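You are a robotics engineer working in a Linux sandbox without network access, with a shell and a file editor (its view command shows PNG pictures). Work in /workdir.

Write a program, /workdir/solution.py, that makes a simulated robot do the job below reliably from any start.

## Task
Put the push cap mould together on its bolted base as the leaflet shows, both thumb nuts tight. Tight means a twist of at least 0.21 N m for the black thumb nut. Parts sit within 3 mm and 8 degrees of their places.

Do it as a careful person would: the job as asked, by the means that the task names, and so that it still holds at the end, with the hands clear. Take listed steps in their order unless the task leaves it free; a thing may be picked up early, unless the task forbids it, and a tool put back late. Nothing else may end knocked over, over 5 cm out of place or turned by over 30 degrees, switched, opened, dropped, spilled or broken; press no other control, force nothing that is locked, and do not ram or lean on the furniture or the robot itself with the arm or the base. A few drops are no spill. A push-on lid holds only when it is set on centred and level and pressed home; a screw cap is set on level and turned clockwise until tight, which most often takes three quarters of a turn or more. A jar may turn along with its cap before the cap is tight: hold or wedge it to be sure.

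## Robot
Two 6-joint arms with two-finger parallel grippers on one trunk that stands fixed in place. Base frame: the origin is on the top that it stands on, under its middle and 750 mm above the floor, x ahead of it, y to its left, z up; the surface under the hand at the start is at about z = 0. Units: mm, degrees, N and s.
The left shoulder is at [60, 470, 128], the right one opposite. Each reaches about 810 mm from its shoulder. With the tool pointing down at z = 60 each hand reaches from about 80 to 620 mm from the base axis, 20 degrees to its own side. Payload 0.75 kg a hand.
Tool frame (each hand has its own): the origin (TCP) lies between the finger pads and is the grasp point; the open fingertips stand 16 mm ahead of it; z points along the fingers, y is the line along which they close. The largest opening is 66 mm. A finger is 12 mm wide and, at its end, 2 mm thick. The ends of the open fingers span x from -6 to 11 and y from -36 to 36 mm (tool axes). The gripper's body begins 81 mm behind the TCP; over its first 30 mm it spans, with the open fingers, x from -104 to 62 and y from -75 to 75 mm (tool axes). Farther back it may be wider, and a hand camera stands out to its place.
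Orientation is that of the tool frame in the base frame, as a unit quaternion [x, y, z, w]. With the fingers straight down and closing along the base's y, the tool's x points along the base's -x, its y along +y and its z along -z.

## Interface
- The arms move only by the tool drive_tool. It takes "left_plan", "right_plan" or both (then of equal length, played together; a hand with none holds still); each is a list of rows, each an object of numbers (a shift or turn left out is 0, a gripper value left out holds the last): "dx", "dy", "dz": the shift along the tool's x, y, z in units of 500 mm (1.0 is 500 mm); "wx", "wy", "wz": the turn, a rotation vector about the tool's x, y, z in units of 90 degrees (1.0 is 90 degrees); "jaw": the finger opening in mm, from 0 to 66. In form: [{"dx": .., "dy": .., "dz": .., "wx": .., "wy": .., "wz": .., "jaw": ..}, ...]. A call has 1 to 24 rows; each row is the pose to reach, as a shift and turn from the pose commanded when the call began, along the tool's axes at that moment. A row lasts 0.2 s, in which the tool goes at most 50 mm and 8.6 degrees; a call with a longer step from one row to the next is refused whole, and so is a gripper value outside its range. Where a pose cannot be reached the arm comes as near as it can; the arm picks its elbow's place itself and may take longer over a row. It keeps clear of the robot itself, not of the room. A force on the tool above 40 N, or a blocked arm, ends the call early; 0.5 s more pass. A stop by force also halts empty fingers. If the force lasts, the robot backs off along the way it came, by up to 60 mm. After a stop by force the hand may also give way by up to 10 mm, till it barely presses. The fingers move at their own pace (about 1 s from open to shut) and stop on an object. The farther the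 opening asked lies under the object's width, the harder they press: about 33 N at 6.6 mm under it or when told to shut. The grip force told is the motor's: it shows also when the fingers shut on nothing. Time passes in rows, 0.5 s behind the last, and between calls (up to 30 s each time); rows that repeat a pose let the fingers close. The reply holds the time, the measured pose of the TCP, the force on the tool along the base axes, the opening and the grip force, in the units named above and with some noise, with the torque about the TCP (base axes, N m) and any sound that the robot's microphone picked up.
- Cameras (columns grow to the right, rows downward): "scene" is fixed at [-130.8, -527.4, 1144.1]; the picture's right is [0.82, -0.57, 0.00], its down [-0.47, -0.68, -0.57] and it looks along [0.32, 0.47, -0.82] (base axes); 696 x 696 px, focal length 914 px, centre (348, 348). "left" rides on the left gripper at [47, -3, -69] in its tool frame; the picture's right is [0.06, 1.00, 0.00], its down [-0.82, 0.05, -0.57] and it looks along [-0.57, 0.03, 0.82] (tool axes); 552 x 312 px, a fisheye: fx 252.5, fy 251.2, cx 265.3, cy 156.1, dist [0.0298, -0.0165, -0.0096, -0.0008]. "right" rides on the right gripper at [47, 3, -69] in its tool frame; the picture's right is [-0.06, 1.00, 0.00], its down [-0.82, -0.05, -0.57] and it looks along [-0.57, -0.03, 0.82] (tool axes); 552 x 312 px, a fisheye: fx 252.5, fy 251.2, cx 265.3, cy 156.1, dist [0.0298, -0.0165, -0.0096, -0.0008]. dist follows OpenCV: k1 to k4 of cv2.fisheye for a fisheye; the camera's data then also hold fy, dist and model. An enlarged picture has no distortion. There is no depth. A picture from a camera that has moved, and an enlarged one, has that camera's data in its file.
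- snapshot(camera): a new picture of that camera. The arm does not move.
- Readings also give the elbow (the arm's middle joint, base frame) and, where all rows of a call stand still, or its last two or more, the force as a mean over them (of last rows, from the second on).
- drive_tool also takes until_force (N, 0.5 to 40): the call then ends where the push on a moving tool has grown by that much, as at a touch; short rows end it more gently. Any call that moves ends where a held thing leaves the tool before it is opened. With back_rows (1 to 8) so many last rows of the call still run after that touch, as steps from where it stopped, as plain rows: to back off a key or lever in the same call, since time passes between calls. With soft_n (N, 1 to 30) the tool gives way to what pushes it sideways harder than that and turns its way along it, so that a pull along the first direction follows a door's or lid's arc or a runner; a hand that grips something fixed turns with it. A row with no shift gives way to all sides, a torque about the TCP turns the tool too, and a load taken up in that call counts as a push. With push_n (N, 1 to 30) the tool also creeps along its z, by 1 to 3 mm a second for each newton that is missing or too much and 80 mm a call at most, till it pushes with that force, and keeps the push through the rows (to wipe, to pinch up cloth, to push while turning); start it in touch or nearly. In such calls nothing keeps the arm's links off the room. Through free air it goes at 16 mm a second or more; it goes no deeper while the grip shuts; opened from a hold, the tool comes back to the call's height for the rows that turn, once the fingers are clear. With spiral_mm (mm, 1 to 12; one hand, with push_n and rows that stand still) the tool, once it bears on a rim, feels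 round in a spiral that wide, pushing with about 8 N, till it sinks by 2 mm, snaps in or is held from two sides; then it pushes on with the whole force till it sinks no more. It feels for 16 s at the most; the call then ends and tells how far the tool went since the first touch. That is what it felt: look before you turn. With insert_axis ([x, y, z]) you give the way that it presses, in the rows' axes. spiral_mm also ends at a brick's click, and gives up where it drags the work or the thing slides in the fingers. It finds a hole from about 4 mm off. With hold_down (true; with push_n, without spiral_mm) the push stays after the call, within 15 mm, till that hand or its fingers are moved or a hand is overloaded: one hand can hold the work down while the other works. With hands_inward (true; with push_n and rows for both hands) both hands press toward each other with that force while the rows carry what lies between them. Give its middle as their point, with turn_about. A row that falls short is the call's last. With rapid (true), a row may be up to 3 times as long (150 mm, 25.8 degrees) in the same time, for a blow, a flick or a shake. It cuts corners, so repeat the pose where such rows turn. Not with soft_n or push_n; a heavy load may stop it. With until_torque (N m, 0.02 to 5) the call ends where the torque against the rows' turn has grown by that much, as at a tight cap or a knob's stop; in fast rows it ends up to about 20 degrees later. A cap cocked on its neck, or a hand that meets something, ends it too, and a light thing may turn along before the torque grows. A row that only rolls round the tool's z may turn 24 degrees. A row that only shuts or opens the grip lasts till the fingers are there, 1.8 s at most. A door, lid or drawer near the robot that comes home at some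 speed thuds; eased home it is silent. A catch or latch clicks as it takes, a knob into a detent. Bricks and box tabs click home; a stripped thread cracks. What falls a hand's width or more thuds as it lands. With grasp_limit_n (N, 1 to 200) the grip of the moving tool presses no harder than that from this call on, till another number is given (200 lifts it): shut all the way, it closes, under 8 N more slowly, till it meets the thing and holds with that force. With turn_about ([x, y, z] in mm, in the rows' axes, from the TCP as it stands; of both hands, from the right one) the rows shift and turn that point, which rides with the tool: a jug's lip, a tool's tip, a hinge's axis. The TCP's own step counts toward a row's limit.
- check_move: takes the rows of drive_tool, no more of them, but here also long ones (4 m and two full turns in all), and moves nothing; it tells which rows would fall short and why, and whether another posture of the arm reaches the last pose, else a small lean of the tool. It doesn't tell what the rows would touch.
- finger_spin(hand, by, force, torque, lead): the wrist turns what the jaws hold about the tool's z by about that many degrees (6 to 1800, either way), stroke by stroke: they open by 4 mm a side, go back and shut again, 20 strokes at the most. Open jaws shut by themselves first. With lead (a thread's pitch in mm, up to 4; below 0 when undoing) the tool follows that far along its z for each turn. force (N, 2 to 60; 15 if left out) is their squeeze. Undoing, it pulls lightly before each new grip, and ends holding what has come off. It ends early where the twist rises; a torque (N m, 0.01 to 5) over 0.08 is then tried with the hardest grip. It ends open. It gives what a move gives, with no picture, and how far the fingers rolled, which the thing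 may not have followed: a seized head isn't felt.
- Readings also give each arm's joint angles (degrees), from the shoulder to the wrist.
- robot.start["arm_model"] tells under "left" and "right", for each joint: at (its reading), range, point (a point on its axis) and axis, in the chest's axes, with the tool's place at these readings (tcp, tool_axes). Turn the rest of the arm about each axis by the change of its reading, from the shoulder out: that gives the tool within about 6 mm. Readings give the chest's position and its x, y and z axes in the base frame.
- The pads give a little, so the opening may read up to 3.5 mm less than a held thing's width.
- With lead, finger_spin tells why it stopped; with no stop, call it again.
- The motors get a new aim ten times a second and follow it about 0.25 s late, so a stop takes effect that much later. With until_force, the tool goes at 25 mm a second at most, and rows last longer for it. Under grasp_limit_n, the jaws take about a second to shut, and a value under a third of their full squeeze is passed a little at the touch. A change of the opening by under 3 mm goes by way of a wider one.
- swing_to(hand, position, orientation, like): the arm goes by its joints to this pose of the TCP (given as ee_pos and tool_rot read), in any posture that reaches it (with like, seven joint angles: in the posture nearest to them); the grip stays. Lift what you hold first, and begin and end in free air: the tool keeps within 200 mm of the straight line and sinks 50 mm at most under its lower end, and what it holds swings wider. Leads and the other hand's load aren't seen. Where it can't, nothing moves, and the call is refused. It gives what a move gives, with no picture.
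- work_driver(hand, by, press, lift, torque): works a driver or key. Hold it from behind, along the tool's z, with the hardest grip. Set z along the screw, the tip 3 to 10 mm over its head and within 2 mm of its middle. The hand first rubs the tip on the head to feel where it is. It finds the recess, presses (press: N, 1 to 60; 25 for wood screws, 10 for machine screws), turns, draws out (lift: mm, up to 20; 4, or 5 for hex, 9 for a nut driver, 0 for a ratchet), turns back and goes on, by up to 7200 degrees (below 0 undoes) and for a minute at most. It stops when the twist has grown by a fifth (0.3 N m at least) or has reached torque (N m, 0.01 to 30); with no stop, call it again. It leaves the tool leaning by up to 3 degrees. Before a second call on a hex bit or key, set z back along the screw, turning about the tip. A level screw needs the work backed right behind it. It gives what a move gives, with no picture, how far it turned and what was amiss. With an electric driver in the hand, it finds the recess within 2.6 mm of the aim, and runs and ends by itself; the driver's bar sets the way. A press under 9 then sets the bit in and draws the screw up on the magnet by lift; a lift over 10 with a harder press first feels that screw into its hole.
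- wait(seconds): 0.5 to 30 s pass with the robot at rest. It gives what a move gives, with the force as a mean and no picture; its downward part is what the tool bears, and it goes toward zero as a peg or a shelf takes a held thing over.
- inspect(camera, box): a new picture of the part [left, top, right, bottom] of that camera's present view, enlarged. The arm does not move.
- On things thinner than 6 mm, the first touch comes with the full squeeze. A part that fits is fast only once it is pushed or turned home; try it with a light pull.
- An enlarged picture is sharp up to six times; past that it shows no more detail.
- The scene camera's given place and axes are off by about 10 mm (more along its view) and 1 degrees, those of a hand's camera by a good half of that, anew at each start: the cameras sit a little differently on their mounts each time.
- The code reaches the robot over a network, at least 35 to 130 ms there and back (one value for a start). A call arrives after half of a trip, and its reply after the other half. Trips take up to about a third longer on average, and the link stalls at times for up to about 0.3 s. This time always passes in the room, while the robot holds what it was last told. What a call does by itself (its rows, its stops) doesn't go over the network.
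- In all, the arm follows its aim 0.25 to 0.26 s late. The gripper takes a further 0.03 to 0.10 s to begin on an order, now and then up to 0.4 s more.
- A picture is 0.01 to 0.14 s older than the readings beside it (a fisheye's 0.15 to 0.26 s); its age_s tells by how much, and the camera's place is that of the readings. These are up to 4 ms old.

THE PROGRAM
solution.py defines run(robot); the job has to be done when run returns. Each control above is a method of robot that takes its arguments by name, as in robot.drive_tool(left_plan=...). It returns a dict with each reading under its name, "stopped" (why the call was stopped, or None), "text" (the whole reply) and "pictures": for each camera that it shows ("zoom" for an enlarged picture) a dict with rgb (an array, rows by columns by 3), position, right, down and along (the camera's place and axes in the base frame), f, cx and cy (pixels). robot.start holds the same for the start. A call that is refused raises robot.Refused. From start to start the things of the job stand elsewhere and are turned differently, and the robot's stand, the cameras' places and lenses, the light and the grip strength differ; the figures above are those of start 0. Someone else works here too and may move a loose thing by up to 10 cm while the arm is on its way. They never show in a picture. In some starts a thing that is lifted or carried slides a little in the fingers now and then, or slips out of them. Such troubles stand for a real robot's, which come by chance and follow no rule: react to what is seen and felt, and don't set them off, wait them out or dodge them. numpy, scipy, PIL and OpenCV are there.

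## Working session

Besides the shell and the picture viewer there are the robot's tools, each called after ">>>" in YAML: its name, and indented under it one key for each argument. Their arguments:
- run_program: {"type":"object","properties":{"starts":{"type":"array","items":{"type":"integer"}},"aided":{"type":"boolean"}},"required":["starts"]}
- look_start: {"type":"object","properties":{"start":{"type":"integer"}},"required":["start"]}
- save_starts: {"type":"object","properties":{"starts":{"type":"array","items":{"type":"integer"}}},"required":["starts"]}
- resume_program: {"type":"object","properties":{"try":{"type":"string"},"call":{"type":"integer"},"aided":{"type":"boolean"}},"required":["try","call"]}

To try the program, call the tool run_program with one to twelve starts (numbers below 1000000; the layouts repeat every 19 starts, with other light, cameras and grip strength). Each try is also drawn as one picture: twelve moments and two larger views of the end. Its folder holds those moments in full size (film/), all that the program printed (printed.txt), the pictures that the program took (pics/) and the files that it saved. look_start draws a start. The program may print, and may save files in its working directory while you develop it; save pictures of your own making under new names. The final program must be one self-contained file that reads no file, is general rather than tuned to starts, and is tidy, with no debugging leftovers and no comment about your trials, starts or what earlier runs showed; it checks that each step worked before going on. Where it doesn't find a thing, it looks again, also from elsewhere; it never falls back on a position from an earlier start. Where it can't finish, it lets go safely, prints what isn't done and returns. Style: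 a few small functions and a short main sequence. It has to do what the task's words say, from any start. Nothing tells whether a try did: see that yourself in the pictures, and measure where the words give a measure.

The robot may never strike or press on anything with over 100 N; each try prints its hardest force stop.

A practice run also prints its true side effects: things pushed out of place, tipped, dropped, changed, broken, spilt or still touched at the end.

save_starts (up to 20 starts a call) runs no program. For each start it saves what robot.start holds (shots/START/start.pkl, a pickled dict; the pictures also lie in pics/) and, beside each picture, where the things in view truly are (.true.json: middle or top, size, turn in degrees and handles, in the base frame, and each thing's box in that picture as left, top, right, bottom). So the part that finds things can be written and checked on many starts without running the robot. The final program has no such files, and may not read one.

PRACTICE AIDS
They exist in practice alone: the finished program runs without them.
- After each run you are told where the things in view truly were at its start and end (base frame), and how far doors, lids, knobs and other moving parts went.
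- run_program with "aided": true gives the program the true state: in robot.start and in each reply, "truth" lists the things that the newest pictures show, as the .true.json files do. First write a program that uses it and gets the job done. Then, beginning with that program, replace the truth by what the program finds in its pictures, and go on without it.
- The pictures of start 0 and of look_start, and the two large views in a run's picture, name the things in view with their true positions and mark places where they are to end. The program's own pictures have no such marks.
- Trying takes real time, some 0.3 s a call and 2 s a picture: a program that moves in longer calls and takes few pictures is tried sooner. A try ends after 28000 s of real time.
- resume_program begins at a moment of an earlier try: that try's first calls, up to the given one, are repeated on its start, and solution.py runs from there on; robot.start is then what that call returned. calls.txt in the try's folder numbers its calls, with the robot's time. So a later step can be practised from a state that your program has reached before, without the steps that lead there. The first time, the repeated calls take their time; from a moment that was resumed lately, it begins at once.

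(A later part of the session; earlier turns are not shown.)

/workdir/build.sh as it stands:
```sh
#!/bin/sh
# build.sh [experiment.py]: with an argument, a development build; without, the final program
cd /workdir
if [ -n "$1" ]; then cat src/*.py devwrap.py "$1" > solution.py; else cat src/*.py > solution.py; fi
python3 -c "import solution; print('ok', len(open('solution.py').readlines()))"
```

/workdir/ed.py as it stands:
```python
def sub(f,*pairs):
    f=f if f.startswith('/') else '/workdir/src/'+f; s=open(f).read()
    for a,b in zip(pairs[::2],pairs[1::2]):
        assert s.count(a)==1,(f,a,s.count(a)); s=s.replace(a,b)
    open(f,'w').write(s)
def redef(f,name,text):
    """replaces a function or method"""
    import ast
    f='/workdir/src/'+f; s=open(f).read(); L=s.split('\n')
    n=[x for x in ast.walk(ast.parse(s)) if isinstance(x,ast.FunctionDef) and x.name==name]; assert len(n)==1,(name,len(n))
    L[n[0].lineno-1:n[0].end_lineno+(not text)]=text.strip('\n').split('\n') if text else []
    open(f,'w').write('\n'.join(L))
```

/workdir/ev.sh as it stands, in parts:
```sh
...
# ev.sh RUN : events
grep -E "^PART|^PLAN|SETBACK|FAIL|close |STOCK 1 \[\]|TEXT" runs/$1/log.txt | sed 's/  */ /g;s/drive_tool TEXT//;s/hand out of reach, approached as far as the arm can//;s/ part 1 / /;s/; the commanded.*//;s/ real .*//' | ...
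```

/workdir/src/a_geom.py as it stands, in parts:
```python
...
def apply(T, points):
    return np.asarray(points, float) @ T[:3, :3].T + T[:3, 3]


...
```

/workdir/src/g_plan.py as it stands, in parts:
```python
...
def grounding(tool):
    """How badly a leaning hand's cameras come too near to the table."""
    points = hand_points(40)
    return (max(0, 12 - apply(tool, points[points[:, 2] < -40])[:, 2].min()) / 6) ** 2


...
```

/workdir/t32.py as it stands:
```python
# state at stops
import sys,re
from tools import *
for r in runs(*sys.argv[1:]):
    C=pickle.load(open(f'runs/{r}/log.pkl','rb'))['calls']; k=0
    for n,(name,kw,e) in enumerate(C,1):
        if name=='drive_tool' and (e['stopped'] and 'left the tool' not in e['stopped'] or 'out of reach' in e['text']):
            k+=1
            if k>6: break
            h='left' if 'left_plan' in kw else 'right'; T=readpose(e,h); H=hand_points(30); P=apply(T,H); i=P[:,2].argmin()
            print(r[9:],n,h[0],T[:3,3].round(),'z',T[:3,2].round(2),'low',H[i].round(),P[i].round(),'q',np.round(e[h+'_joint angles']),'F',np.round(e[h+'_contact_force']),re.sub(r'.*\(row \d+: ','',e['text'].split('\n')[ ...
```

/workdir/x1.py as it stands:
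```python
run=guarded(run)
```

```bash
cd /workdir; for s in 0 9 13 16; do echo == $s; grep -E "^PART|^PLAN|SETBACK|FAIL" runs/031_start$s/log.txt | sed 's/; the comm.*//; s/part [0-9]* //' | cut -c1-100 | uniq -c -f2 | awk '{$1=$1};1' | tr '\n' '|' | sed 's/|1 PART/\n/g' | cut -c1-520; echo; done
```

```text
== 0
1 PART black thumb nut|1 FAIL-not toppled|1 PLAN black thumb nut [158. 79. 15.] tilt 180 left c2.3 lean-142|1 PLAN black thumb nut [ 68. 120. 14.] tilt 90 left c2.6 lean-48|1 PLAN black thumb nut [160. 80. 0.] right c0.2 lean-12 None
 steel sprue bush|1 SETBACK #154 there is no room to set the steel sprue bush down|1 FAIL there is no room to set the steel sprue bush down
 brass guide bush|1 SETBACK #172 there is no room to set the brass guide bush down|1 FAIL there is no room to set the brass guide bush down
 copper core|1 SETBACK #193 there is no room to set the copper core down|1 FAIL there is no room to set the copper core down
 grey spacer|1 FAIL-not toppled|1 PLAN grey spacer [-25. 121. 12.] tilt 90 right c1.8 lean48|1 PLAN grey spacer [ 380. -280. 0.] right c0.0 lean-0 None
 red buffer|1 FAIL-not toppled|1 PLAN red buffer [ 46. 116. 10.] tilt 90 left c2.2 lean-52|1 PLAN red buffer [200. 120. 0.] left c0.0 lean-0 None
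 ejector pin|1 SETBACK #295 the ejector pin is not where it was|1 FAIL the ejector pin is not where it was|1 PRINT ok FAIL FAIL FAIL ok ok FAIL|

== 9
1 PART black thumb nut|1 FAIL-not toppled|1 PLAN black thumb nut [261. 142. 15.] tilt 180 left c2.3 lean-142|1 PLAN black thumb nut [365. 226. 14.] tilt 90 left c2.0 lean40|1 PLAN black thumb nut [240. 120. -0.] left c0.2 lean-12 None
 steel sprue bush|1 SETBACK #154 there is no room to set the steel sprue bush down|1 FAIL there is no room to set the steel sprue bush down
 brass guide bush|1 SETBACK #170 there is no room to set the brass guide bush down|1 FAIL there is no room to set the brass guide bush down
 copper core|1 SETBACK #194 stopped in row 3 (right hand): the arm was blocked|1 FAIL stopped in row 3 (right hand): the arm was blocked
 grey spacer|1 FAIL-not toppled|1 PLAN grey spacer [ 421. -502. 12.] tilt 90 right c1.9 lean48|1 PLAN grey spacer [ 220. -140. 0.] right c0.0 lean-0 None
 red buffer|1 SETBACK #245 the left arm fell short|1 FAIL the left arm fell short
 ejector pin|1 FAIL-not toppled|1 PLAN ejector pin [ 423. -504. 6.] tilt 92 right c2.1 lean50|1 SETBACK #270 the ejector pin lies another way|1 PLAN ejector pin [ 419. -431. 7.] tilt 91 right c2.3 lean53|1 PLAN ejector pin [ 420. -440. 0.] right c0.2 lean-12 None|1 PRINT ok FAIL FAIL FAIL ok FAIL ok|

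== 13
1 PART black thumb nut|1 FAIL-not toppled|1 PLAN black thumb nut [402. 277. 15.] tilt 180 left c2.3 lean-142|1 PLAN black thumb nut [147. 142. 14.] tilt 90 left c2.0 lean40|1 PLAN black thumb nut [140. 80. 0.] left c0.0 lean-0 None
 steel sprue bush|1 SETBACK #153 there is no room to set the steel sprue bush down|1 FAIL there is no room to set the steel sprue bush down
 brass guide bush|1 SETBACK #170 there is no room to set the brass guide bush down|1 FAIL there is no room to set the brass guide bush down
 copper core|1 FAIL-not toppled|1 PLAN copper core [213. 73. 0.] left c0.0 lean-0 None|1 SETBACK #219 the copper core lies another way|1 PLAN copper core [216. 77. 20.] tilt 180 right c1.0 lean150|1 PLAN copper core [ 231. -115. 17.] tilt 107 right c5.8 lean-65|1 PLAN copper core [ 220. -140. 0.] left c1.0 lean-20 None
 grey spacer|1 FAIL-not toppled|1 PLAN grey spacer [377. 352. 12.] tilt 90 left c1.9 lean48|1 PLAN grey spacer [340. 280. 0.] left c0.0 lean-0 None
 red buffer|1 FAIL-not toppled|1 PLAN red buffer [ 288. -167. 10.] tilt 90 left c1.4 lean44|1 PLAN red buffer [220. 180. -0.] left c0.0 lean-0 None
 ejector pin|1 FAIL-not toppled|1 PLAN ejector pin [-46. 150. 6.] tilt 92 left c2.1 lean46|1 SETBACK #369 the ejector pin lies another way|1 PLAN ejector pin [ 30. 130. 6.] tilt 92 left c1.8 lean46|1 PLAN ejector pin [140. 160. 0.] left c0.2 lean-12 None|1 PRINT ok FAIL FAIL ok ok ok ok|

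== 16
1 PART black thumb nut|1 FAIL-not toppled|1 PLAN black thumb nut [160. -98. 15.] tilt 180 right c2.0 lean-138|1 PLAN black thumb nut [ 420. -453. 14.] tilt 90 right c2.3 lean40|1 PLAN black thumb nut [140. -80. 0.] right c0.0 lean-0 None
 steel sprue bush|1 SETBACK #160 there is no room to set the steel sprue bush down|1 FAIL there is no room to set the steel sprue bush down
 brass guide bush|1 SETBACK #177 there is no room to set the brass guide bush down|1 FAIL there is no room to set the brass guide bush down
 copper core|1 SETBACK #196 there is no room to set the copper core down|1 FAIL there is no room to set the copper core down
 grey spacer|1 SETBACK #210 the grey spacer is not where it was|1 FAIL the grey spacer is not where it was
 red buffer|1 FAIL-not toppled|1 PLAN red buffer [250. 170. 10.] tilt 90 right c2.5 lean44|1 PLAN red buffer [ 420. -400. 0.] right c0.0 lean-0 None
 ejector pin|1 FAIL-not toppled|1 PLAN ejector pin [ -32. -126. 6.] tilt 92 left c2.1 lean54|1 PLAN ejector pin [240. 180. 0.] left c0.2 lean-12 None|1 PRINT ok FAIL FAIL FAIL FAIL ok ok|
```

```bash
cd /workdir && grep -B9 "SETBACK #194" runs/031_start9/log.txt | cut -c1-200; grep -B5 "SETBACK #245" runs/031_start9/log.txt | cut -c1-260; python3 t32.py 031 | cut -c1-200; grep -B12 "SETBACK #154" runs/031_start0/log.txt | cut -c1-160
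```

```text
  #188 t361 r p12 [  68.  -267.6   31. ] err [0.3 0.2 0.3 0.3 0.1 0.3] F [-0.9, -0.9, -7.0] o 21.0
  #190 t368 r p45 [ -30.3 -123.5   85.7] err [-0.1 -1.1 -1.  -0.5 -0.6  0. ] F [-0.1, 2.6, 2.5] o 21.0
  #191 look f439 | copper core [-23.0, -123.0, 82.0] y-42.0 t107
    hold 0.80 [-0.17 -0.25 -0.08 -0.02 -0.16 -0.02]
  #192 drive_tool TEXT the right forearm leant on something, up to 26 N
  #192 t370 r p15 [ -30.  -120.5   28.9] err [ 0.2  1.9  5.2  1.  -0.2  0.2] F [-2.2, -4.8, 10.6] o 21.0
  #193 drive_tool TEXT the right forearm leant on something, up to 33 N
  #193 t371 r p15 [ -30.3 -120.4   28. ] err [-0.1  1.8  4.3  1.1 -0.2 -0.2] F [-3.5, -6.9, 13.6] o 21.0
  #194 drive_tool TEXT the right forearm leant on something, up to 39 N hardest press of base, trunk or arm so far: 34 N stops so far: 1 stopped in row 3 (right hand): the arm was blocked; the command
SETBACK #194 part 1 stopped in row 3 (right hand): the arm was blocked; the commanded pose is now the measured one
PART red buffer
  #243 drive_tool TEXT hardest press of base, trunk or arm so far: 34 N stops so far: 1
  #243 t477 r p45 [ 308.2 -446.8  270.4] err [-0.8  1.4  0.4 -0.7 -0.3 -0.3] F [7.4, 1.3, 4.2] o 55.0
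  #244 drive_tool TEXT hardest press of base, trunk or arm so far: 34 N stops so far: 1
  #245 drive_tool TEXT left hand out of reach, approached as far as the arm can: row 6 (row 6: the arm would meet the robot's body; short by 6.0 mm and 0.0 degrees) hardest press of base, trunk or arm so far: 34 N stops so far: 1
SETBACK #245 part 1 the left arm fell short
9 194 r [  -7. -130.   27.] z [-0.84 -0.24 -0.48] low [ 59. -12. -61.] [ 68. -96.   5.] q [  75.   31.    0.  108.   49.   85. -146.] F [-2. -5.  1.] 
9 245 l [ 70. 115. 160.] z [ 0.54  0.11 -0.83] low [ -2. -16.  16.] [ 68. 129. 142.] q [105.   8.   0.  99. -30.  89. -32.] F [ 3.  7. -2.] stops so far: 1
  #147 look f998 | red buffer [202.0, 118.0, 11.0] y-169.0 t0 | black thumb  [164.0, 77.0, 8.0] y-54.0 t0
    close 0.84 [162.5  80.7  -2. ] t0 d [ 2.5  0.7 -2.  -0.4  0.2 -0.1]
PART steel sprue bush
  #148 t309 r p45 [149.6 -85.9  69.9] err [ 0.9  1.3  0.6  0.5 -0.2 -0. ] F [0.8, 0.7, 3.4] o 52.1
  #149 look f1030 | grey spacer [156.0, -82.0, 22.0] y69.0 t0 | steel sprue  [153.0, -138.0, 16.0] y-110.0 t0
    close 0.70 [ 150.4 -136.    -0.3] t0 d [ 1.8 -3.4 -0.3 -0.2  0.3 -0. ]
  #150 t311 r p15 [ 149.6 -126.    47.7] err [-0.9 -0.1 -0.9 -0.4 -0.1 -0.1] F [1.8, 13.0, -2.8] o 36.2
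  #151 t312 r p8 [ 151.1 -125.6   36. ] err [ 0.5  0.4  0.6  0.1 -0.1 -0. ] F [0.0, 1.5, 3.8] o 36.2
  #152 t314 r p7 [ 150.9 -125.4   34.9] err [ 0.2  0.5  1.1  0.3 -0.1  0. ] F [-1.0, -3.1, 2.0] o 36.2
  crept [0.32 0.58 1.49] [0.18 0.   0.01]
  #153 jaws 0 -> 20.3 32.8 [ 150.9 -125.2   34.5]
  #154 t317 r p12 [ 149.3 -137.3   26. ] err [-0.6 -0.1 -2.7 -0.5  0.5  0.1] F [0.2, 0.1, -6.8] o 20.3
SETBACK #154 part 1 there is no room to set the steel sprue bush down
```

```bash
cd /workdir && grep -c "leant" runs/0{27,29,30,31}_*/log.txt | grep -v ":0"; grep -h "leant" runs/0{27,29,30,31}_*/log.txt | cut -c1-110 | head -20; grep -ho "TEXT .*" runs/03[01]_*/log.txt | sed 's/[0-9.]\+/N/g' | cut -c1-110 | sort | uniq -c | sort -rn | head -30
```

```text
runs/029_start23/log.txt:1
runs/031_start9/log.txt:3
  #217 drive_tool TEXT the right forearm leant on something, up to 34 N stops so far: 2, the hardest at 40 N s
  #192 drive_tool TEXT the right forearm leant on something, up to 26 N
  #193 drive_tool TEXT the right forearm leant on something, up to 33 N
  #194 drive_tool TEXT the right forearm leant on something, up to 39 N hardest press of base, trunk or arm so
    424 TEXT stops so far: N, the hardest at N N
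     85 TEXT hardest press of base, trunk or arm so far: N N stops so far: N
     12 TEXT stopped in row N (left hand): the torque grew by the amount asked; the commanded pose is now the measured
     10 TEXT stopped in row N (right hand): the torque grew by the amount asked; the commanded pose is now the measure
      4 TEXT stopped in row N (right hand): the held thing left the tool; the commanded pose is now the measured one
      2 TEXT the right forearm leant on something, up to N N
      2 TEXT stops so far: N, the hardest at N N stopped in row N (left hand): the torque grew by the amount asked; th
      2 TEXT left hand out of reach, approached as far as the arm can: row N (row N: the arm would meet the robot's bo
      1 TEXT the right forearm leant on something, up to N N hardest press of base, trunk or arm so far: N N stops so 
      1 TEXT stops so far: N, the hardest at N N stopped in row N (left hand): the held thing left the tool; the comma
      1 TEXT stops so far: N, the hardest at N N stopped in row N (left hand): the force on the tool passed its limit 
      1 TEXT stopped in row N (left hand): the held thing left the tool; the commanded pose is now the measured one
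      1 TEXT heard: thud stopped in row N (right hand): the held thing left the tool; the commanded pose is now the me
```

```bash
cd /workdir && cat t33.py; python3 t33.py | cut -c1-200 | head -30; sed -n '/PART steel sprue/,/PART black thumb/p' runs/030_start44/log.txt | grep -E "^PART|^PLAN|SETBACK|STOCK|close|CONFIRM|hold" | cut -c1-150
```

```text
from dry import *
P=Proxy(Fake(0)); f=Fitter(P); f.bench.base=upright(305,50,0,90)
for k in STEPS:
    for rest in k.rests[1:]:
        o=[]
        for yaw in range(0,360,60):
            t,_=f.plan_righting(Thing(k,upright(330,-300,0,yaw)@rest)); o.append('%.1f/%.0f>%.0f'%(t.cost,np.degrees(np.arctan2(t.grip[2,0],-t.grip[2,2])),tilt_of(rest_for(k,t.grip))))
        print(k.name[-9:],round(tilt_of(rest)),*o)
ector pin 92 2.9/50>0 1.6/46>0 1.6/-50>0 1.5/46>0 2.7/50>0 12.4/92>92
ed buffer 90 3.2/44>0 1.7/40>0 1.4/-48>0 1.6/40>0 3.0/44>0 12.4/90>90
ey spacer 90 2.7/48>0 1.5/48>0 1.4/-48>0 1.5/48>0 2.5/48>0 12.4/90>90
pper core 107 6.7/-65>0 5.2/-65>0 4.7/-65>0 5.1/-65>0 6.5/-65>0 12.4/107>107
pper core 180 1.5/-142>107 1.5/-142>107 1.5/-142>107 1.5/-142>107 1.5/-142>107 1.5/-142>107
uide bush 80 1.9/46>0 1.4/46>0 1.4/-38>0 1.4/46>0 1.9/46>0 6.1/66>0
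uide bush 180 3.8/-138>80 3.8/-138>80 3.8/-138>80 3.8/-138>80 3.8/-138>80 3.8/-138>80
prue bush 75 1.6/45>0 1.3/45>0 1.3/-33>0 1.3/45>0 1.6/45>0 4.0/60>0
prue bush 90 2.7/48>0 1.5/48>0 1.4/-48>0 1.5/48>0 2.5/48>0 12.4/75>75
prue bush 180 2.2/-142>90 2.2/-142>90 2.2/-142>90 2.2/-142>90 2.2/-142>90 2.2/-142>90
thumb nut 90 3.4/40>0 1.7/40>0 1.4/-48>0 1.6/40>0 3.1/40>0 12.4/90>90
thumb nut 180 2.1/-138>90 2.1/-138>90 2.1/-138>90 2.1/-138>90 2.1/-138>90 2.1/-138>90
PART steel sprue bush 0 call 474 real 888 cpu 62 [0.27 0.62 0.29 0.04 0.04 0.18] [0.21 0.56 0.33 0.02 0.07 0.19]
PLAN steel sprue bush [ 254. -111.    0.] right c0.2 lean-12 None
    close 0.74 [ 258.  -110.1    0.1] t0 d [ 4.1  0.9  0.1 -0.1 -0.5 -0. ]
SETBACK #483 part 15 stopped in row 9 (right hand): the held thing left the tool; the commanded pose is now the measured one
  CONFIRM False
  CONFIRM False
STOCK 1 [] prue bush [ 251. -116.] t90 0.43;
PLAN steel sprue bush [ 251. -116.   11.] tilt 90 right c13.3 lean90
SETBACK #497 part 15 the steel sprue bush lies another way
    close 0.57 [ 256.7 -108.     6.6] t74 d [ 5.6  8.1 -4.3 13.6  7.6 13.1]
PLAN steel sprue bush [ 257. -108.    7.] tilt 74 right c3.0 lean20
    close 0.70 [ 257.  -108.6    7.1] t74 d [ 0.4 -0.7  0.5 -0.1 -0.  -1.3]
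    hold 0.64 [ 0.61 -0.66  0.2  -0.2  -1.51 -0.07]
PLAN steel sprue bush [ 180. -100.   -0.] left c0.2 lean-12 None
    close 0.70 [ 178.8 -101.3    0.9] t0 d [-1.2 -1.3  0.9 -0.1 -0.1  0. ]
    hold 0.55 [-0.24  0.44 -0.41  1.02 -0.58 -0.19]
    hold 0.47 [-0.08 -0.01  0.18 -0.32  0.05  0.06]
  CONFIRM True
PART black thumb nut -64 call 541 real 1055 cpu 93 [0.23 0.61 0.4  0.04 0.04 0.16] [0.19 0.7  0.36 0.02 0.07 0.13]
```

```bash
cd /workdir && python3 - <<'E'
from ed import *
sub('g_plan.py','(max(0, 12 - apply(tool, points[points[:, 2] < -40])[:, 2].min()) / 6) ** 2','(max(0, 12 - apply(tool, points[points[:, 2] < -40])[:, 2].min()) / 4) ** 2')
E
python3 t33.py | cut -c1-200 | head -30; ./build.sh x1.py
```

```text
ector pin 92 2.9/50>0 1.6/46>0 1.9/-50>0 1.5/46>0 2.7/50>0 12.4/92>92
ed buffer 90 3.3/-52>0 1.7/40>0 1.4/-48>0 1.6/40>0 3.1/-52>0 12.4/90>90
ey spacer 90 2.7/48>0 1.5/48>0 1.4/-48>0 1.5/48>0 2.5/48>0 12.4/90>90
pper core 107 6.7/-65>0 5.2/-65>0 4.7/-65>0 5.1/-65>0 6.5/-65>0 12.4/107>107
pper core 180 1.5/-142>107 1.5/-142>107 1.5/-142>107 1.5/-142>107 1.5/-142>107 1.5/-142>107
uide bush 80 1.9/46>0 1.4/46>0 1.4/-38>0 1.4/46>0 1.9/46>0 9.4/66>0
uide bush 180 4.1/-138>80 4.1/-138>80 4.1/-138>80 4.1/-138>80 4.1/-138>80 4.1/-138>80
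prue bush 75 1.6/45>0 1.3/45>0 1.3/-33>0 1.3/45>0 1.6/45>0 6.2/60>0
prue bush 90 2.7/48>0 1.5/48>0 1.4/-48>0 1.5/48>0 2.5/48>0 12.4/75>75
prue bush 180 2.3/-142>90 2.3/-142>90 2.3/-142>90 2.3/-142>90 2.3/-142>90 2.3/-142>90
thumb nut 90 3.4/40>0 1.7/40>0 1.4/-48>0 1.6/40>0 3.1/40>0 12.4/90>90
thumb nut 180 2.2/-142>90 2.2/-142>90 2.2/-142>90 2.2/-142>90 2.2/-142>90 2.2/-142>90
ok 1486
```

>>> run_program:
  starts: [56,57,61,66,68,69,70,72,73,58,62,65]

```text
start 56: the program ran to its end; ended at 1256 s after 654 calls; force stops 0; side effects: none; picture: runs/032_start56/film.png
truly, at the start (base frame, mm): black ejector plate middle [104.0, -73.0, 6.0], turned 179.0 degrees; blue retainer plate middle [337.0, 135.0, 5.0], turned -78.0 degrees; silver core plate middle [464.0, 121.0, 8.0], turned -95.0 degrees; gold cavity plate middle [482.0, -79.0, 10.0], turned -91.0 degrees; ejector pin middle [480.0, -250.0, 39.0], turned -90.0 degrees; red buffer middle [189.0, 182.0, 11.0], turned -91.0 degrees; grey spacer middle [405.0, -227.0, 22.0], turned 80.0 degrees; copper core middle [386.0, -425.0, 11.0], turned 123.0 degrees; brass guide bush middle [407.0, -163.0, 13.0], turned 26.0 degrees; ejector pin middle [480.0, -300.0, 39.0], turned -90.0 degrees; red buffer middle [411.0, 265.0, 11.0], turned -99.0 degrees; grey spacer middle [382.0, -53.0, 22.0], turned 4.0 degrees; copper core middle [158.0, -255.0, 11.0], turned 59.0 degrees; brass guide bush middle [410.0, -274.0, 13.0], turned -1.0 degrees; steel sprue bush middle [468.0, -428.0, 16.0], turned 111.0 degrees; black thumb nut middle [212.0, -38.0, 8.0], turned -16.0 degrees
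truly, at the end (base frame, mm): black ejector plate middle [305.0, -50.0, 22.0], turned -90.0 degrees; blue retainer plate middle [305.0, -49.0, 33.0], turned -90.0 degrees; silver core plate middle [305.0, -50.0, 69.0], turned -90.0 degrees; gold cavity plate middle [305.0, -50.0, 87.0], turned -90.0 degrees; red buffer middle [305.0, -77.0, 49.0], turned -91.0 degrees; grey spacer middle [305.0, -114.0, 38.0], turned 111.0 degrees; brass guide bush middle [305.0, 14.0, 92.0], turned 56.0 degrees; red buffer middle [305.0, -23.0, 49.0], turned 50.0 degrees; grey spacer middle [305.0, 14.0, 38.0], turned 20.0 degrees; brass guide bush middle [305.0, -114.0, 92.0], turned 28.0 degrees; steel sprue bush middle [305.0, -50.0, 93.0], turned 157.0 degrees; black thumb nut middle [305.0, 14.0, 112.0], turned -113.0 degrees; black thumb nut middle [305.0, -114.0, 112.0], turned -35.0 degrees; black handle collar middle [480.0, 482.0, 63.0], turned 90.0 degrees; red push cap middle [335.0, 460.0, 9.0], turned -90.0 degrees; gold trim ring middle [290.0, 555.0, 5.0], turned -90.0 degrees
The mould is put together and both thumb nuts are tight.

start 57: the program ran to its end; ended at 1106 s after 612 calls; force stops 0; side effects: none; picture: runs/032_start57/film.png
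truly, at the start (base frame, mm): black ejector plate middle [232.0, 248.0, 6.0], turned 88.0 degrees; blue retainer plate middle [215.0, 447.0, 5.0], turned -29.0 degrees; silver core plate middle [465.0, 365.0, 8.0], turned 11.0 degrees; gold cavity plate middle [475.0, 76.0, 10.0], turned 108.0 degrees; ejector pin middle [480.0, -150.0, 39.0], turned -90.0 degrees; red buffer middle [202.0, 118.0, 11.0], turned -169.0 degrees; grey spacer middle [383.0, 165.0, 22.0], turned -23.0 degrees; copper core middle [377.0, -30.0, 11.0], turned -19.0 degrees; brass guide bush middle [424.0, -114.0, 13.0], turned -163.0 degrees; ejector pin middle [480.0, -200.0, 39.0], turned -90.0 degrees; red buffer middle [229.0, 363.0, 11.0], turned 156.0 degrees; grey spacer middle [156.0, -82.0, 22.0], turned 69.0 degrees; copper core middle [369.0, -95.0, 11.0], turned 90.0 degrees; brass guide bush middle [484.0, -56.0, 13.0], turned -13.0 degrees; steel sprue bush middle [153.0, -138.0, 16.0], turned -110.0 degrees; black thumb nut middle [188.0, 54.0, 8.0], turned -147.0 degrees
truly, at the end (base frame, mm): black ejector plate middle [305.0, 50.0, 22.0], turned 90.0 degrees; blue retainer plate middle [305.0, 50.0, 33.0], turned -90.0 degrees; silver core plate middle [305.0, 50.0, 69.0], turned -90.0 degrees; gold cavity plate middle [305.0, 50.0, 87.0], turned 90.0 degrees; ejector pin middle [305.0, 77.0, 57.0], turned -60.0 degrees; red buffer middle [305.0, 23.0, 49.0], turned 177.0 degrees; grey spacer middle [305.0, 114.0, 38.0], turned -53.0 degrees; copper core middle [305.0, 77.0, 80.0], turned 57.0 degrees; brass guide bush middle [305.0, -14.0, 92.0], turned -147.0 degrees; ejector pin middle [305.0, 23.0, 57.0], turned -16.0 degrees; red buffer middle [305.0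, 76.0, 49.0], turned 112.0 degrees; grey spacer middle [305.0, -14.0, 38.0], turned 69.0 degrees; copper core middle [305.0, 23.0, 80.0], turned 120.0 degrees; brass guide bush middle [305.0, 114.0, 92.0], turned 32.0 degrees; steel sprue bush middle [305.0, 50.0, 93.0], turned -125.0 degrees; black thumb nut middle [305.0, 114.0, 112.0], turned -177.0 degrees
The mould is put together and both thumb nuts are tight.

start 61: the program ran to its end; ended at 1117 s after 613 calls; force stops 0; side effects: none; picture: runs/032_start61/film.png
truly, at the start (base frame, mm): black ejector plate middle [35.0, 130.0, 6.0], turned 14.0 degrees; blue retainer plate middle [306.0, 239.0, 5.0], turned -58.0 degrees; silver core plate middle [199.0, 325.0, 8.0], turned -92.0 degrees; gold cavity plate middle [373.0, -4.0, 10.0], turned 104.0 degrees; ejector pin middle [380.0, -150.0, 39.0], turned -90.0 degrees; red buffer middle [431.0, 402.0, 11.0], turned 33.0 degrees; grey spacer middle [194.0, -150.0, 22.0], turned 42.0 degrees; copper core middle [110.0, -48.0, 11.0], turned 57.0 degrees; brass guide bush middle [471.0, -275.0, 13.0], turned -171.0 degrees; ejector pin middle [380.0, -200.0, 39.0], turned -90.0 degrees; red buffer middle [258.0, 330.0, 11.0], turned -178.0 degrees; grey spacer middle [104.0, -209.0, 22.0], turned 92.0 degrees; copper core middle [299.0, -323.0, 11.0], turned -177.0 degrees; brass guide bush middle [170.0, -96.0, 13.0], turned -109.0 degrees; steel sprue bush middle [258.0, -275.0, 16.0], turned -16.0 degrees; black thumb nut middle [485.0, -194.0, 8.0], turned -89.0 degrees
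truly, at the end (base frame, mm): black ejector plate middle [205.0, 50.0, 22.0], turned -90.0 degrees; blue retainer plate middle [205.0, 50.0, 33.0], turned -90.0 degrees; silver core plate middle [205.0, 50.0, 69.0], turned -90.0 degrees; gold cavity plate middle [204.0, 50.0, 87.0], turned 90.0 degrees; ejector pin middle [205.0, 78.0, 57.0], turned -59.0 degrees; red buffer middle [205.0, 78.0, 49.0], turned -28.0 degrees; grey spacer middle [205.0, 114.0, 38.0], turned 42.0 degrees; brass guide bush middle [205.0, -14.0, 92.0], turned -132.0 degrees; red buffer middle [205.0, 24.0, 49.0], turned 136.0 degrees; grey spacer middle [205.0, -14.0, 38.0], turned 77.0 degrees; brass guide bush middle [205.0, 114.0, 92.0], turned -123.0 degrees; steel sprue bush middle [204.0, 50.0, 93.0], turned 13.0 degrees; black thumb nut middle [205.0, -14.0, 112.0], turned -172.0 degrees; black thumb nut middle [205.0, 114.0, 112.0], turned 134.0 degrees; black handle collar middle [380.0, 582.0, 63.0], turned 90.0 degrees; red push cap middle [235.0, 560.0, 9.0], turned -90.0 degrees
The mould is put together and both thumb nuts are tight.

start 66: the program ran to its end; ended at 1147 s after 655 calls; force stops 0; side effects: none; picture: runs/032_start66/film.png
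truly, at the start (base frame, mm): black ejector plate middle [208.0, 360.0, 6.0], turned 92.0 degrees; blue retainer plate middle [-56.0, 242.0, 5.0], turned 18.0 degrees; silver core plate middle [311.0, 283.0, 8.0], turned -111.0 degrees; gold cavity plate middle [324.0, 11.0, 10.0], turned 101.0 degrees; ejector pin middle [330.0, -200.0, 39.0], turned -90.0 degrees; red buffer middle [73.0, 27.0, 11.0], turned -96.0 degrees; grey spacer middle [13.0, -200.0, 22.0], turned -10.0 degrees; copper core middle [104.0, -334.0, 11.0], turned 58.0 degrees; brass guide bush middle [227.0, -381.0, 13.0], turned 47.0 degrees; ejector pin middle [330.0, -250.0, 39.0], turned -90.0 degrees; red buffer middle [191.0, 147.0, 11.0], turned 132.0 degrees; grey spacer middle [221.0, -141.0, 22.0], turned -164.0 degrees; copper core middle [63.0, -272.0, 11.0], turned 83.0 degrees; brass guide bush middle [164.0, -189.0, 13.0], turned -176.0 degrees; steel sprue bush middle [231.0, -264.0, 16.0], turned -58.0 degrees; black thumb nut middle [170.0, -347.0, 8.0], turned -12.0 degrees
truly, at the end (base frame, mm): black ejector plate middle [155.0, 0.0, 22.0], turned 90.0 degrees; blue retainer plate middle [155.0, 0.0, 33.0], turned 90.0 degrees; silver core plate middle [155.0, 0.0, 69.0], turned -90.0 degrees; gold cavity plate middle [155.0, 0.0, 87.0], turned 90.0 degrees; grey spacer middle [155.0, -64.0, 38.0], turned 121.0 degrees; brass guide bush middle [155.0, -64.0, 92.0], turned 90.0 degrees; red buffer middle [156.0, 26.0, 49.0], turned 101.0 degrees; grey spacer middle [155.0, 64.0, 38.0], turned -149.0 degrees; brass guide bush middle [155.0, 64.0, 92.0], turned -178.0 degrees; steel sprue bush middle [155.0, 0.0, 93.0], turned -28.0 degrees; black thumb nut middle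 [155.0, -64.0, 112.0], turned -34.0 degrees; black thumb nut middle [155.0, 64.0, 112.0], turned -97.0 degrees; black handle collar middle [330.0, 532.0, 63.0], turned 90.0 degrees; red push cap middle [185.0, 510.0, 9.0], turned -90.0 degrees; black valve stopper middle [230.0, 605.0, 14.0], turned -90.0 degrees; gold trim ring middle [140.0, 605.0, 5.0], turned -90.0 degrees
The mould is put together and both thumb nuts are tight.

start 68: the program did not end by itself; ended at 109 s after 69 calls; force stops 0; side effects: none; picture: runs/032_start68/film.png
truly, at the start (base frame, mm): black ejector plate middle [205.0, 507.0, 6.0], turned 159.0 degrees; blue retainer plate middle [340.0, 312.0, 5.0], turned 91.0 degrees; silver core plate middle [399.0, 478.0, 8.0], turned -90.0 degrees; gold cavity plate middle [465.0, 116.0, 10.0], turned -82.0 degrees; ejector pin middle [480.0, -100.0, 39.0], turned -90.0 degrees; red buffer middle [99.0, 301.0, 11.0], turned -174.0 degrees; grey spacer middle [348.0, -45.0, 22.0], turned 122.0 degrees; copper core middle [292.0, -269.0, 11.0], turned -95.0 degrees; brass guide bush middle [395.0, 46.0, 13.0], turned -66.0 degrees; ejector pin middle [480.0, -150.0, 39.0], turned -90.0 degrees; red buffer middle [233.0, 349.0, 11.0], turned -157.0 degrees; grey spacer middle [630.0, -184.0, 22.0], turned -125.0 degrees; copper core middle [210.0, -72.0, 11.0], turned 148.0 degrees; brass guide bush middle [190.0, 70.0, 13.0], turned 35.0 degrees; steel sprue bush middle [154.0, -178.0, 16.0], turned -23.0 degrees; black thumb nut middle [358.0, -185.0, 8.0], turned -178.0 degrees
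truly, at the end (base frame, mm): black ejector plate middle [205.0, 507.0, 6.0], turned 159.0 degrees; blue retainer plate middle [340.0, 312.0, 5.0], turned 91.0 degrees; silver core plate middle [399.0, 478.0, 8.0], turned -90.0 degrees; gold cavity plate middle [465.0, 116.0, 10.0], turned -82.0 degrees; ejector pin middle [480.0, -100.0, 39.0], turned -90.0 degrees; red buffer middle [99.0, 301.0, 11.0], turned -174.0 degrees; grey spacer middle [348.0, -45.0, 22.0], turned 122.0 degrees; copper core middle [292.0, -269.0, 11.0], turned -95.0 degrees; brass guide bush middle [395.0, 46.0, 13.0], turned -66.0 degrees; red buffer middle [233.0, 349.0, 11.0], turned -157.0 degrees; grey spacer middle [630.0, -184.0, 22.0], turned -125.0 degrees; copper core middle [210.0, -72.0, 11.0], turned 148.0 degrees; brass guide bush middle [190.0, 70.0, 13.0], turned 35.0 degrees; steel sprue bush middle [154.0, -178.0, 16.0], turned -23.0 degrees; black thumb nut middle [358.0, -185.0, 8.0], turned -178.0 degrees; black thumb nut middle [390.0, 190.0, 8.0], turned -166.0 degrees

start 69: the program ran to its end; ended at 1308 s after 717 calls; force stops 0; side effects: none; picture: runs/032_start69/film.png
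truly, at the start (base frame, mm): black ejector plate middle [108.0, 324.0, 6.0], turned -115.0 degrees; blue retainer plate middle [396.0, 240.0, 5.0], turned -160.0 degrees; silver core plate middle [459.0, 421.0, 8.0], turned -149.0 degrees; gold cavity plate middle [456.0, 13.0, 10.0], turned -86.0 degrees; ejector pin middle [480.0, -150.0, 39.0], turned -90.0 degrees; red buffer middle [419.0, 123.0, 11.0], turned 15.0 degrees; grey spacer middle [430.0, -276.0, 22.0], turned 165.0 degrees; copper core middle [272.0, -292.0, 11.0], turned 99.0 degrees; brass guide bush middle [523.0, -340.0, 13.0], turned -21.0 degrees; ejector pin middle [480.0, -200.0, 39.0], turned -90.0 degrees; red buffer middle [390.0, 318.0, 11.0], turned -69.0 degrees; grey spacer middle [338.0, -149.0, 22.0], turned -103.0 degrees; copper core middle [252.0, -195.0, 11.0], turned 159.0 degrees; brass guide bush middle [151.0, -55.0, 13.0], turned 17.0 degrees; steel sprue bush middle [390.0, -377.0, 16.0], turned -120.0 degrees; black thumb nut middle [310.0, -226.0, 8.0], turned -153.0 degrees
truly, at the end (base frame, mm): black ejector plate middle [305.0, 50.0, 22.0], turned -90.0 degrees; blue retainer plate middle [305.0, 50.0, 33.0], turned 90.0 degrees; silver core plate middle [305.0, 50.0, 69.0], turned 90.0 degrees; gold cavity plate middle [305.0, 49.0, 87.0], turned -90.0 degrees; red buffer middle [305.0, 24.0, 49.0], turned -15.0 degrees; grey spacer middle [305.0, -14.0, 38.0], turned -150.0 degrees; copper core middle [305.0, 23.0, 80.0], turned 129.0 degrees; brass guide bush middle [305.0, -14.0, 92.0], turned 23.0 degrees; grey spacer middle [305.0, 114.0, 38.0], turned -88.0 degrees; copper core middle [305.0, 77.0, 80.0], turned 160.0 degrees; brass guide bush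 middle [305.0, 114.0, 92.0], turned 11.0 degrees; steel sprue bush middle [305.0, 49.0, 93.0], turned -75.0 degrees; black thumb nut middle [305.0, -14.0, 112.0], turned -176.0 degrees; black thumb nut middle [305.0, 114.0, 112.0], turned -108.0 degrees; black handle collar middle [480.0, 582.0, 63.0], turned 90.0 degrees; red push cap middle [335.0, 560.0, 9.0], turned -90.0 degrees
The mould is put together and both thumb nuts are tight.

start 70: the program ran to its end; ended at 1280 s after 723 calls; force stops 0; side effects: none; picture: runs/032_start70/film.png
truly, at the start (base frame, mm): black ejector plate middle [231.0, 354.0, 6.0], turned 23.0 degrees; blue retainer plate middle [488.0, 265.0, 5.0], turned -97.0 degrees; silver core plate middle [462.0, 451.0, 8.0], turned -11.0 degrees; gold cavity plate middle [488.0, 87.0, 10.0], turned -90.0 degrees; ejector pin middle [480.0, -100.0, 39.0], turned -90.0 degrees; red buffer middle [240.0, 568.0, 11.0], turned -140.0 degrees; grey spacer middle [329.0, 275.0, 22.0], turned 80.0 degrees; copper core middle [339.0, -113.0, 11.0], turned -165.0 degrees; brass guide bush middle [347.0, -262.0, 13.0], turned -131.0 degrees; ejector pin middle [480.0, -150.0, 39.0], turned -90.0 degrees; red buffer middle [200.0, 160.0, 11.0], turned 110.0 degrees; grey spacer middle [428.0, 135.0, 22.0], turned 76.0 degrees; copper core middle [217.0, 17.0, 11.0], turned -4.0 degrees; brass guide bush middle [196.0, 88.0, 13.0], turned -11.0 degrees; steel sprue bush middle [355.0, -166.0, 16.0], turned 41.0 degrees; black thumb nut middle [318.0, -56.0, 8.0], turned -180.0 degrees
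truly, at the end (base frame, mm): black ejector plate middle [305.0, 100.0, 22.0], turned -90.0 degrees; blue retainer plate middle [305.0, 100.0, 33.0], turned -90.0 degrees; silver core plate middle [305.0, 100.0, 69.0], turned -90.0 degrees; gold cavity plate middle [305.0, 100.0, 87.0], turned -90.0 degrees; ejector pin middle [305.0, 127.0, 57.0], turned -76.0 degrees; red buffer middle [305.0, 126.0, 49.0], turned -123.0 degrees; grey spacer middle [305.0, 164.0, 38.0], turned 33.0 degrees; copper core middle [305.0, 73.0, 80.0], turned -130.0 degrees; brass guide bush middle [305.0, 36.0, 92.0], turned -1.0 degrees; ejector pin middle [305.0, 73.0, 57.0], turned -45.0 degrees; red buffer middle [305.0, 72.0, 49.0], turned 95.0 degrees; grey spacer middle [305.0, 36.0, 38.0], turned 62.0 degrees; copper core middle [305.0, 127.0, 80.0], turned -34.0 degrees; brass guide bush middle [305.0, 164.0, 92.0], turned 20.0 degrees; steel sprue bush middle [305.0, 100.0, 93.0], turned 50.0 degrees; black thumb nut middle [305.0, 164.0, 112.0], turned -151.0 degrees
The mould is put together and both thumb nuts are tight.

start 72: the program ran to its end; ended at 1204 s after 648 calls; force stops 0; side effects: none; picture: runs/032_start72/film.png
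truly, at the start (base frame, mm): black ejector plate middle [149.0, 156.0, 6.0], turned -86.0 degrees; blue retainer plate middle [450.0, 186.0, 5.0], turned 17.0 degrees; silver core plate middle [321.0, 394.0, 8.0], turned -87.0 degrees; gold cavity plate middle [467.0, -9.0, 10.0], turned -83.0 degrees; ejector pin middle [480.0, -150.0, 39.0], turned -90.0 degrees; red buffer middle [362.0, 257.0, 11.0], turned -173.0 degrees; grey spacer middle [235.0, -248.0, 22.0], turned -26.0 degrees; copper core middle [225.0, -59.0, 11.0], turned 27.0 degrees; brass guide bush middle [337.0, -193.0, 13.0], turned -93.0 degrees; ejector pin middle [480.0, -200.0, 39.0], turned -90.0 degrees; red buffer middle [398.0, 319.0, 11.0], turned 3.0 degrees; grey spacer middle [131.0, -60.0, 22.0], turned 134.0 degrees; copper core middle [382.0, -1.0, 11.0], turned -6.0 degrees; brass guide bush middle [368.0, -248.0, 13.0], turned -138.0 degrees; steel sprue bush middle [118.0, -155.0, 16.0], turned 63.0 degrees; black thumb nut middle [398.0, -63.0, 8.0], turned 98.0 degrees
truly, at the end (base frame, mm): black ejector plate middle [305.0, 50.0, 22.0], turned -90.0 degrees; blue retainer plate middle [305.0, 50.0, 33.0], turned -90.0 degrees; silver core plate middle [305.0, 50.0, 69.0], turned -90.0 degrees; gold cavity plate middle [305.0, 50.0, 87.0], turned -90.0 degrees; red buffer middle [305.0, 24.0, 49.0], turned 129.0 degrees; grey spacer middle [305.0, -14.0, 38.0], turned -25.0 degrees; copper core middle [306.0, 22.0, 80.0], turned 27.0 degrees; brass guide bush middle [305.0, 114.0, 92.0], turned -47.0 degrees; ejector pin middle [305.0, 23.0, 57.0], turned -14.0 degrees; red buffer middle [305.0, 78.0, 49.0], turned -3.0 degrees; grey spacer middle [305.0, 114.0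, 38.0], turned 135.0 degrees; copper core middle [306.0, 76.0, 80.0], turned 114.0 degrees; brass guide bush middle [305.0, -14.0, 92.0], turned -106.0 degrees; steel sprue bush middle [305.0, 50.0, 93.0], turned 62.0 degrees; black thumb nut middle [305.0, 114.0, 112.0], turned 123.0 degrees; black thumb nut middle [305.0, -14.0, 112.0], turned -84.0 degrees
The mould is put together and both thumb nuts are tight.

start 73: the program ran to its end; ended at 1057 s after 592 calls; force stops 0; side effects: none; picture: runs/032_start73/film.png
truly, at the start (base frame, mm): black ejector plate middle [154.0, 247.0, 6.0], turned -104.0 degrees; blue retainer plate middle [325.0, 161.0, 5.0], turned -123.0 degrees; silver core plate middle [403.0, 318.0, 8.0], turned -66.0 degrees; gold cavity plate middle [400.0, -67.0, 10.0], turned -135.0 degrees; ejector pin middle [430.0, -200.0, 39.0], turned -90.0 degrees; red buffer middle [262.0, 379.0, 11.0], turned -60.0 degrees; grey spacer middle [385.0, 51.0, 22.0], turned -64.0 degrees; copper core middle [145.0, -224.0, 11.0], turned 38.0 degrees; brass guide bush middle [351.0, -173.0, 13.0], turned 100.0 degrees; ejector pin middle [430.0, -250.0, 39.0], turned -90.0 degrees; red buffer middle [227.0, 301.0, 11.0], turned 75.0 degrees; grey spacer middle [311.0, -279.0, 22.0], turned 53.0 degrees; copper core middle [24.0, -182.0, 11.0], turned -43.0 degrees; brass guide bush middle [504.0, -280.0, 13.0], turned -167.0 degrees; steel sprue bush middle [211.0, -383.0, 16.0], turned -147.0 degrees; black thumb nut middle [150.0, -95.0, 8.0], turned 130.0 degrees
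truly, at the end (base frame, mm): black ejector plate middle [255.0, 0.0, 22.0], turned -90.0 degrees; blue retainer plate middle [255.0, 0.0, 33.0], turned 90.0 degrees; silver core plate middle [255.0, 0.0, 69.0], turned -90.0 degrees; gold cavity plate middle [255.0, 1.0, 87.0], turned -90.0 degrees; ejector pin middle [255.0, 27.0, 57.0], turned -60.0 degrees; red buffer middle [255.0, 27.0, 49.0], turned -130.0 degrees; grey spacer middle [255.0, 64.0, 38.0], turned -92.0 degrees; copper core middle [255.0, -27.0, 80.0], turned 37.0 degrees; brass guide bush middle [255.0, 64.0, 92.0], turned 127.0 degrees; ejector pin middle [255.0, -26.0, 57.0], turned -46.0 degrees; red buffer middle [255.0, -26.0, 49.0], turned 45.0 degrees; grey spacer middle [255.0, -64.0, 38.0], turned 84.0 degrees; brass guide bush middle [255.0, -64.0, 92.0], turned -123.0 degrees; steel sprue bush middle [255.0, 1.0, 93.0], turned -132.0 degrees; black thumb nut middle [255.0, 64.0, 112.0], turned 85.0 degrees; black thumb nut middle [255.0, -64.0, 112.0], turned -70.0 degrees
The mould is put together and both thumb nuts are tight.

start 58: the program ran to its end; ended at 1240 s after 686 calls; force stops 0; side effects: none; picture: runs/032_start58/film.png
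truly, at the start (base frame, mm): black ejector plate middle [195.0, 80.0, 6.0], turned 60.0 degrees; blue retainer plate middle [218.0, 270.0, 5.0], turned 19.0 degrees; silver core plate middle [453.0, 247.0, 8.0], turned 77.0 degrees; gold cavity plate middle [441.0, 42.0, 10.0], turned 67.0 degrees; ejector pin middle [480.0, -150.0, 39.0], turned -90.0 degrees; red buffer middle [341.0, 369.0, 11.0], turned 155.0 degrees; grey spacer middle [388.0, -86.0, 22.0], turned 25.0 degrees; copper core middle [531.0, -315.0, 11.0], turned -121.0 degrees; brass guide bush middle [67.0, -158.0, 13.0], turned -73.0 degrees; ejector pin middle [480.0, -200.0, 39.0], turned -90.0 degrees; red buffer middle [273.0, 352.0, 11.0], turned -57.0 degrees; grey spacer middle [372.0, -193.0, 22.0], turned 101.0 degrees; copper core middle [196.0, -42.0, 11.0], turned 104.0 degrees; brass guide bush middle [166.0, -155.0, 13.0], turned -47.0 degrees; steel sprue bush middle [582.0, -251.0, 16.0], turned 4.0 degrees; black thumb nut middle [301.0, -236.0, 8.0], turned -133.0 degrees
truly, at the end (base frame, mm): black ejector plate middle [305.0, 50.0, 22.0], turned 90.0 degrees; blue retainer plate middle [305.0, 50.0, 33.0], turned -90.0 degrees; silver core plate middle [305.0, 50.0, 69.0], turned 90.0 degrees; gold cavity plate middle [305.0, 50.0, 87.0], turned 90.0 degrees; red buffer middle [305.0, 76.0, 49.0], turned 90.0 degrees; grey spacer middle [305.0, 114.0, 38.0], turned 55.0 degrees; brass guide bush middle [305.0, -14.0, 92.0], turned -92.0 degrees; red buffer middle [305.0, 24.0, 49.0], turned -101.0 degrees; grey spacer middle [305.0, -14.0, 38.0], turned 130.0 degrees; copper core middle [304.0, 77.0, 80.0], turned 120.0 degrees; brass guide bush middle [305.0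, 114.0, 92.0], turned -34.0 degrees; steel sprue bush middle [305.0, 50.0, 93.0], turned 48.0 degrees; black thumb nut middle [305.0, 114.0, 112.0], turned -144.0 degrees; black thumb nut middle [305.0, -14.0, 112.0], turned 34.0 degrees; black handle collar middle [480.0, 582.0, 63.0], turned 90.0 degrees; red push cap middle [335.0, 560.0, 9.0], turned -90.0 degrees
The mould is put together and both thumb nuts are tight.

start 62: the program ran to its end; ended at 1248 s after 683 calls; force stops 0; side effects: none; picture: runs/032_start62/film.png
truly, at the start (base frame, mm): black ejector plate middle [114.0, 282.0, 6.0], turned 152.0 degrees; blue retainer plate middle [252.0, 327.0, 5.0], turned -46.0 degrees; silver core plate middle [392.0, 295.0, 8.0], turned 76.0 degrees; gold cavity plate middle [425.0, 91.0, 10.0], turned -105.0 degrees; ejector pin middle [430.0, -150.0, 39.0], turned -90.0 degrees; red buffer middle [154.0, 376.0, 11.0], turned -104.0 degrees; grey spacer middle [189.0, 184.0, 22.0], turned 153.0 degrees; copper core middle [214.0, -116.0, 11.0], turned 104.0 degrees; brass guide bush middle [341.0, -223.0, 13.0], turned -161.0 degrees; ejector pin middle [430.0, -200.0, 39.0], turned -90.0 degrees; red buffer middle [250.0, 459.0, 11.0], turned 161.0 degrees; grey spacer middle [174.0, -5.0, 22.0], turned -33.0 degrees; copper core middle [269.0, -280.0, 11.0], turned -30.0 degrees; brass guide bush middle [434.0, -341.0, 13.0], turned -114.0 degrees; steel sprue bush middle [448.0, -99.0, 16.0], turned 39.0 degrees; black thumb nut middle [340.0, -104.0, 8.0], turned 110.0 degrees
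truly, at the end (base frame, mm): black ejector plate middle [255.0, 50.0, 22.0], turned 90.0 degrees; blue retainer plate middle [255.0, 50.0, 33.0], turned -90.0 degrees; silver core plate middle [255.0, 50.0, 69.0], turned 90.0 degrees; gold cavity plate middle [255.0, 50.0, 87.0], turned -90.0 degrees; ejector pin middle [254.0, 77.0, 57.0], turned -60.0 degrees; red buffer middle [255.0, 24.0, 49.0], turned -163.0 degrees; grey spacer middle [255.0, 114.0, 38.0], turned 137.0 degrees; copper core middle [255.0, 77.0, 80.0], turned 103.0 degrees; brass guide bush middle [255.0, 114.0, 92.0], turned -104.0 degrees; ejector pin middle [255.0, 23.0, 57.0], turned -44.0 degrees; red buffer middle [254.0, 77.0, 49.0], turned 86.0 degrees; grey spacer middle [255.0, -14.0, 38.0], turned -32.0 degrees; copper core middle [255.0, 24.0, 80.0], turned 0.0 degrees; brass guide bush middle [255.0, -14.0, 92.0], turned -57.0 degrees; steel sprue bush middle [255.0, 51.0, 93.0], turned 54.0 degrees; black thumb nut middle [255.0, 114.0, 112.0], turned 103.0 degrees
The mould is put together and both thumb nuts are tight.

start 65: the program ran to its end; ended at 1157 s after 677 calls; force stops 0; side effects: none; picture: runs/032_start65/film.png
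truly, at the start (base frame, mm): black ejector plate middle [266.0, 279.0, 6.0], turned -41.0 degrees; blue retainer plate middle [343.0, 383.0, 5.0], turned -1.0 degrees; silver core plate middle [489.0, 311.0, 8.0], turned 88.0 degrees; gold cavity plate middle [458.0, 58.0, 10.0], turned -92.0 degrees; ejector pin middle [480.0, -150.0, 39.0], turned -90.0 degrees; red buffer middle [281.0, 192.0, 11.0], turned -43.0 degrees; grey spacer middle [416.0, -279.0, 22.0], turned 94.0 degrees; copper core middle [206.0, 17.0, 11.0], turned 102.0 degrees; brass guide bush middle [541.0, -208.0, 13.0], turned 147.0 degrees; ejector pin middle [480.0, -200.0, 39.0], turned -90.0 degrees; red buffer middle [425.0, 340.0, 11.0], turned 143.0 degrees; grey spacer middle [205.0, 80.0, 22.0], turned -39.0 degrees; copper core middle [249.0, -87.0, 11.0], turned -141.0 degrees; brass guide bush middle [343.0, -101.0, 13.0], turned -156.0 degrees; steel sprue bush middle [178.0, -251.0, 16.0], turned 140.0 degrees; black thumb nut middle [310.0, -317.0, 8.0], turned -136.0 degrees
truly, at the end (base frame, mm): black ejector plate middle [305.0, 50.0, 22.0], turned -91.0 degrees; blue retainer plate middle [305.0, 50.0, 33.0], turned -90.0 degrees; silver core plate middle [305.0, 50.0, 69.0], turned 90.0 degrees; gold cavity plate middle [306.0, 50.0, 87.0], turned -90.0 degrees; red buffer middle [304.0, 23.0, 49.0], turned -72.0 degrees; grey spacer middle [305.0, -14.0, 38.0], turned 138.0 degrees; copper core middle [306.0, 77.0, 80.0], turned 116.0 degrees; brass guide bush middle [305.0, -14.0, 92.0], turned 144.0 degrees; grey spacer middle [305.0, 114.0, 38.0], turned -38.0 degrees; copper core middle [306.0, 23.0, 80.0], turned -126.0 degrees; brass guide bush middle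 [305.0, 114.0, 92.0], turned -148.0 degrees; steel sprue bush middle [306.0, 50.0, 93.0], turned 139.0 degrees; black thumb nut middle [305.0, -14.0, 112.0], turned 179.0 degrees; black thumb nut middle [305.0, 114.0, 112.0], turned -59.0 degrees; black handle collar middle [480.0, 582.0, 63.0], turned 90.0 degrees; red push cap middle [335.0, 560.0, 9.0], turned -90.0 degrees
The mould is put together and both thumb nuts are tight.
```

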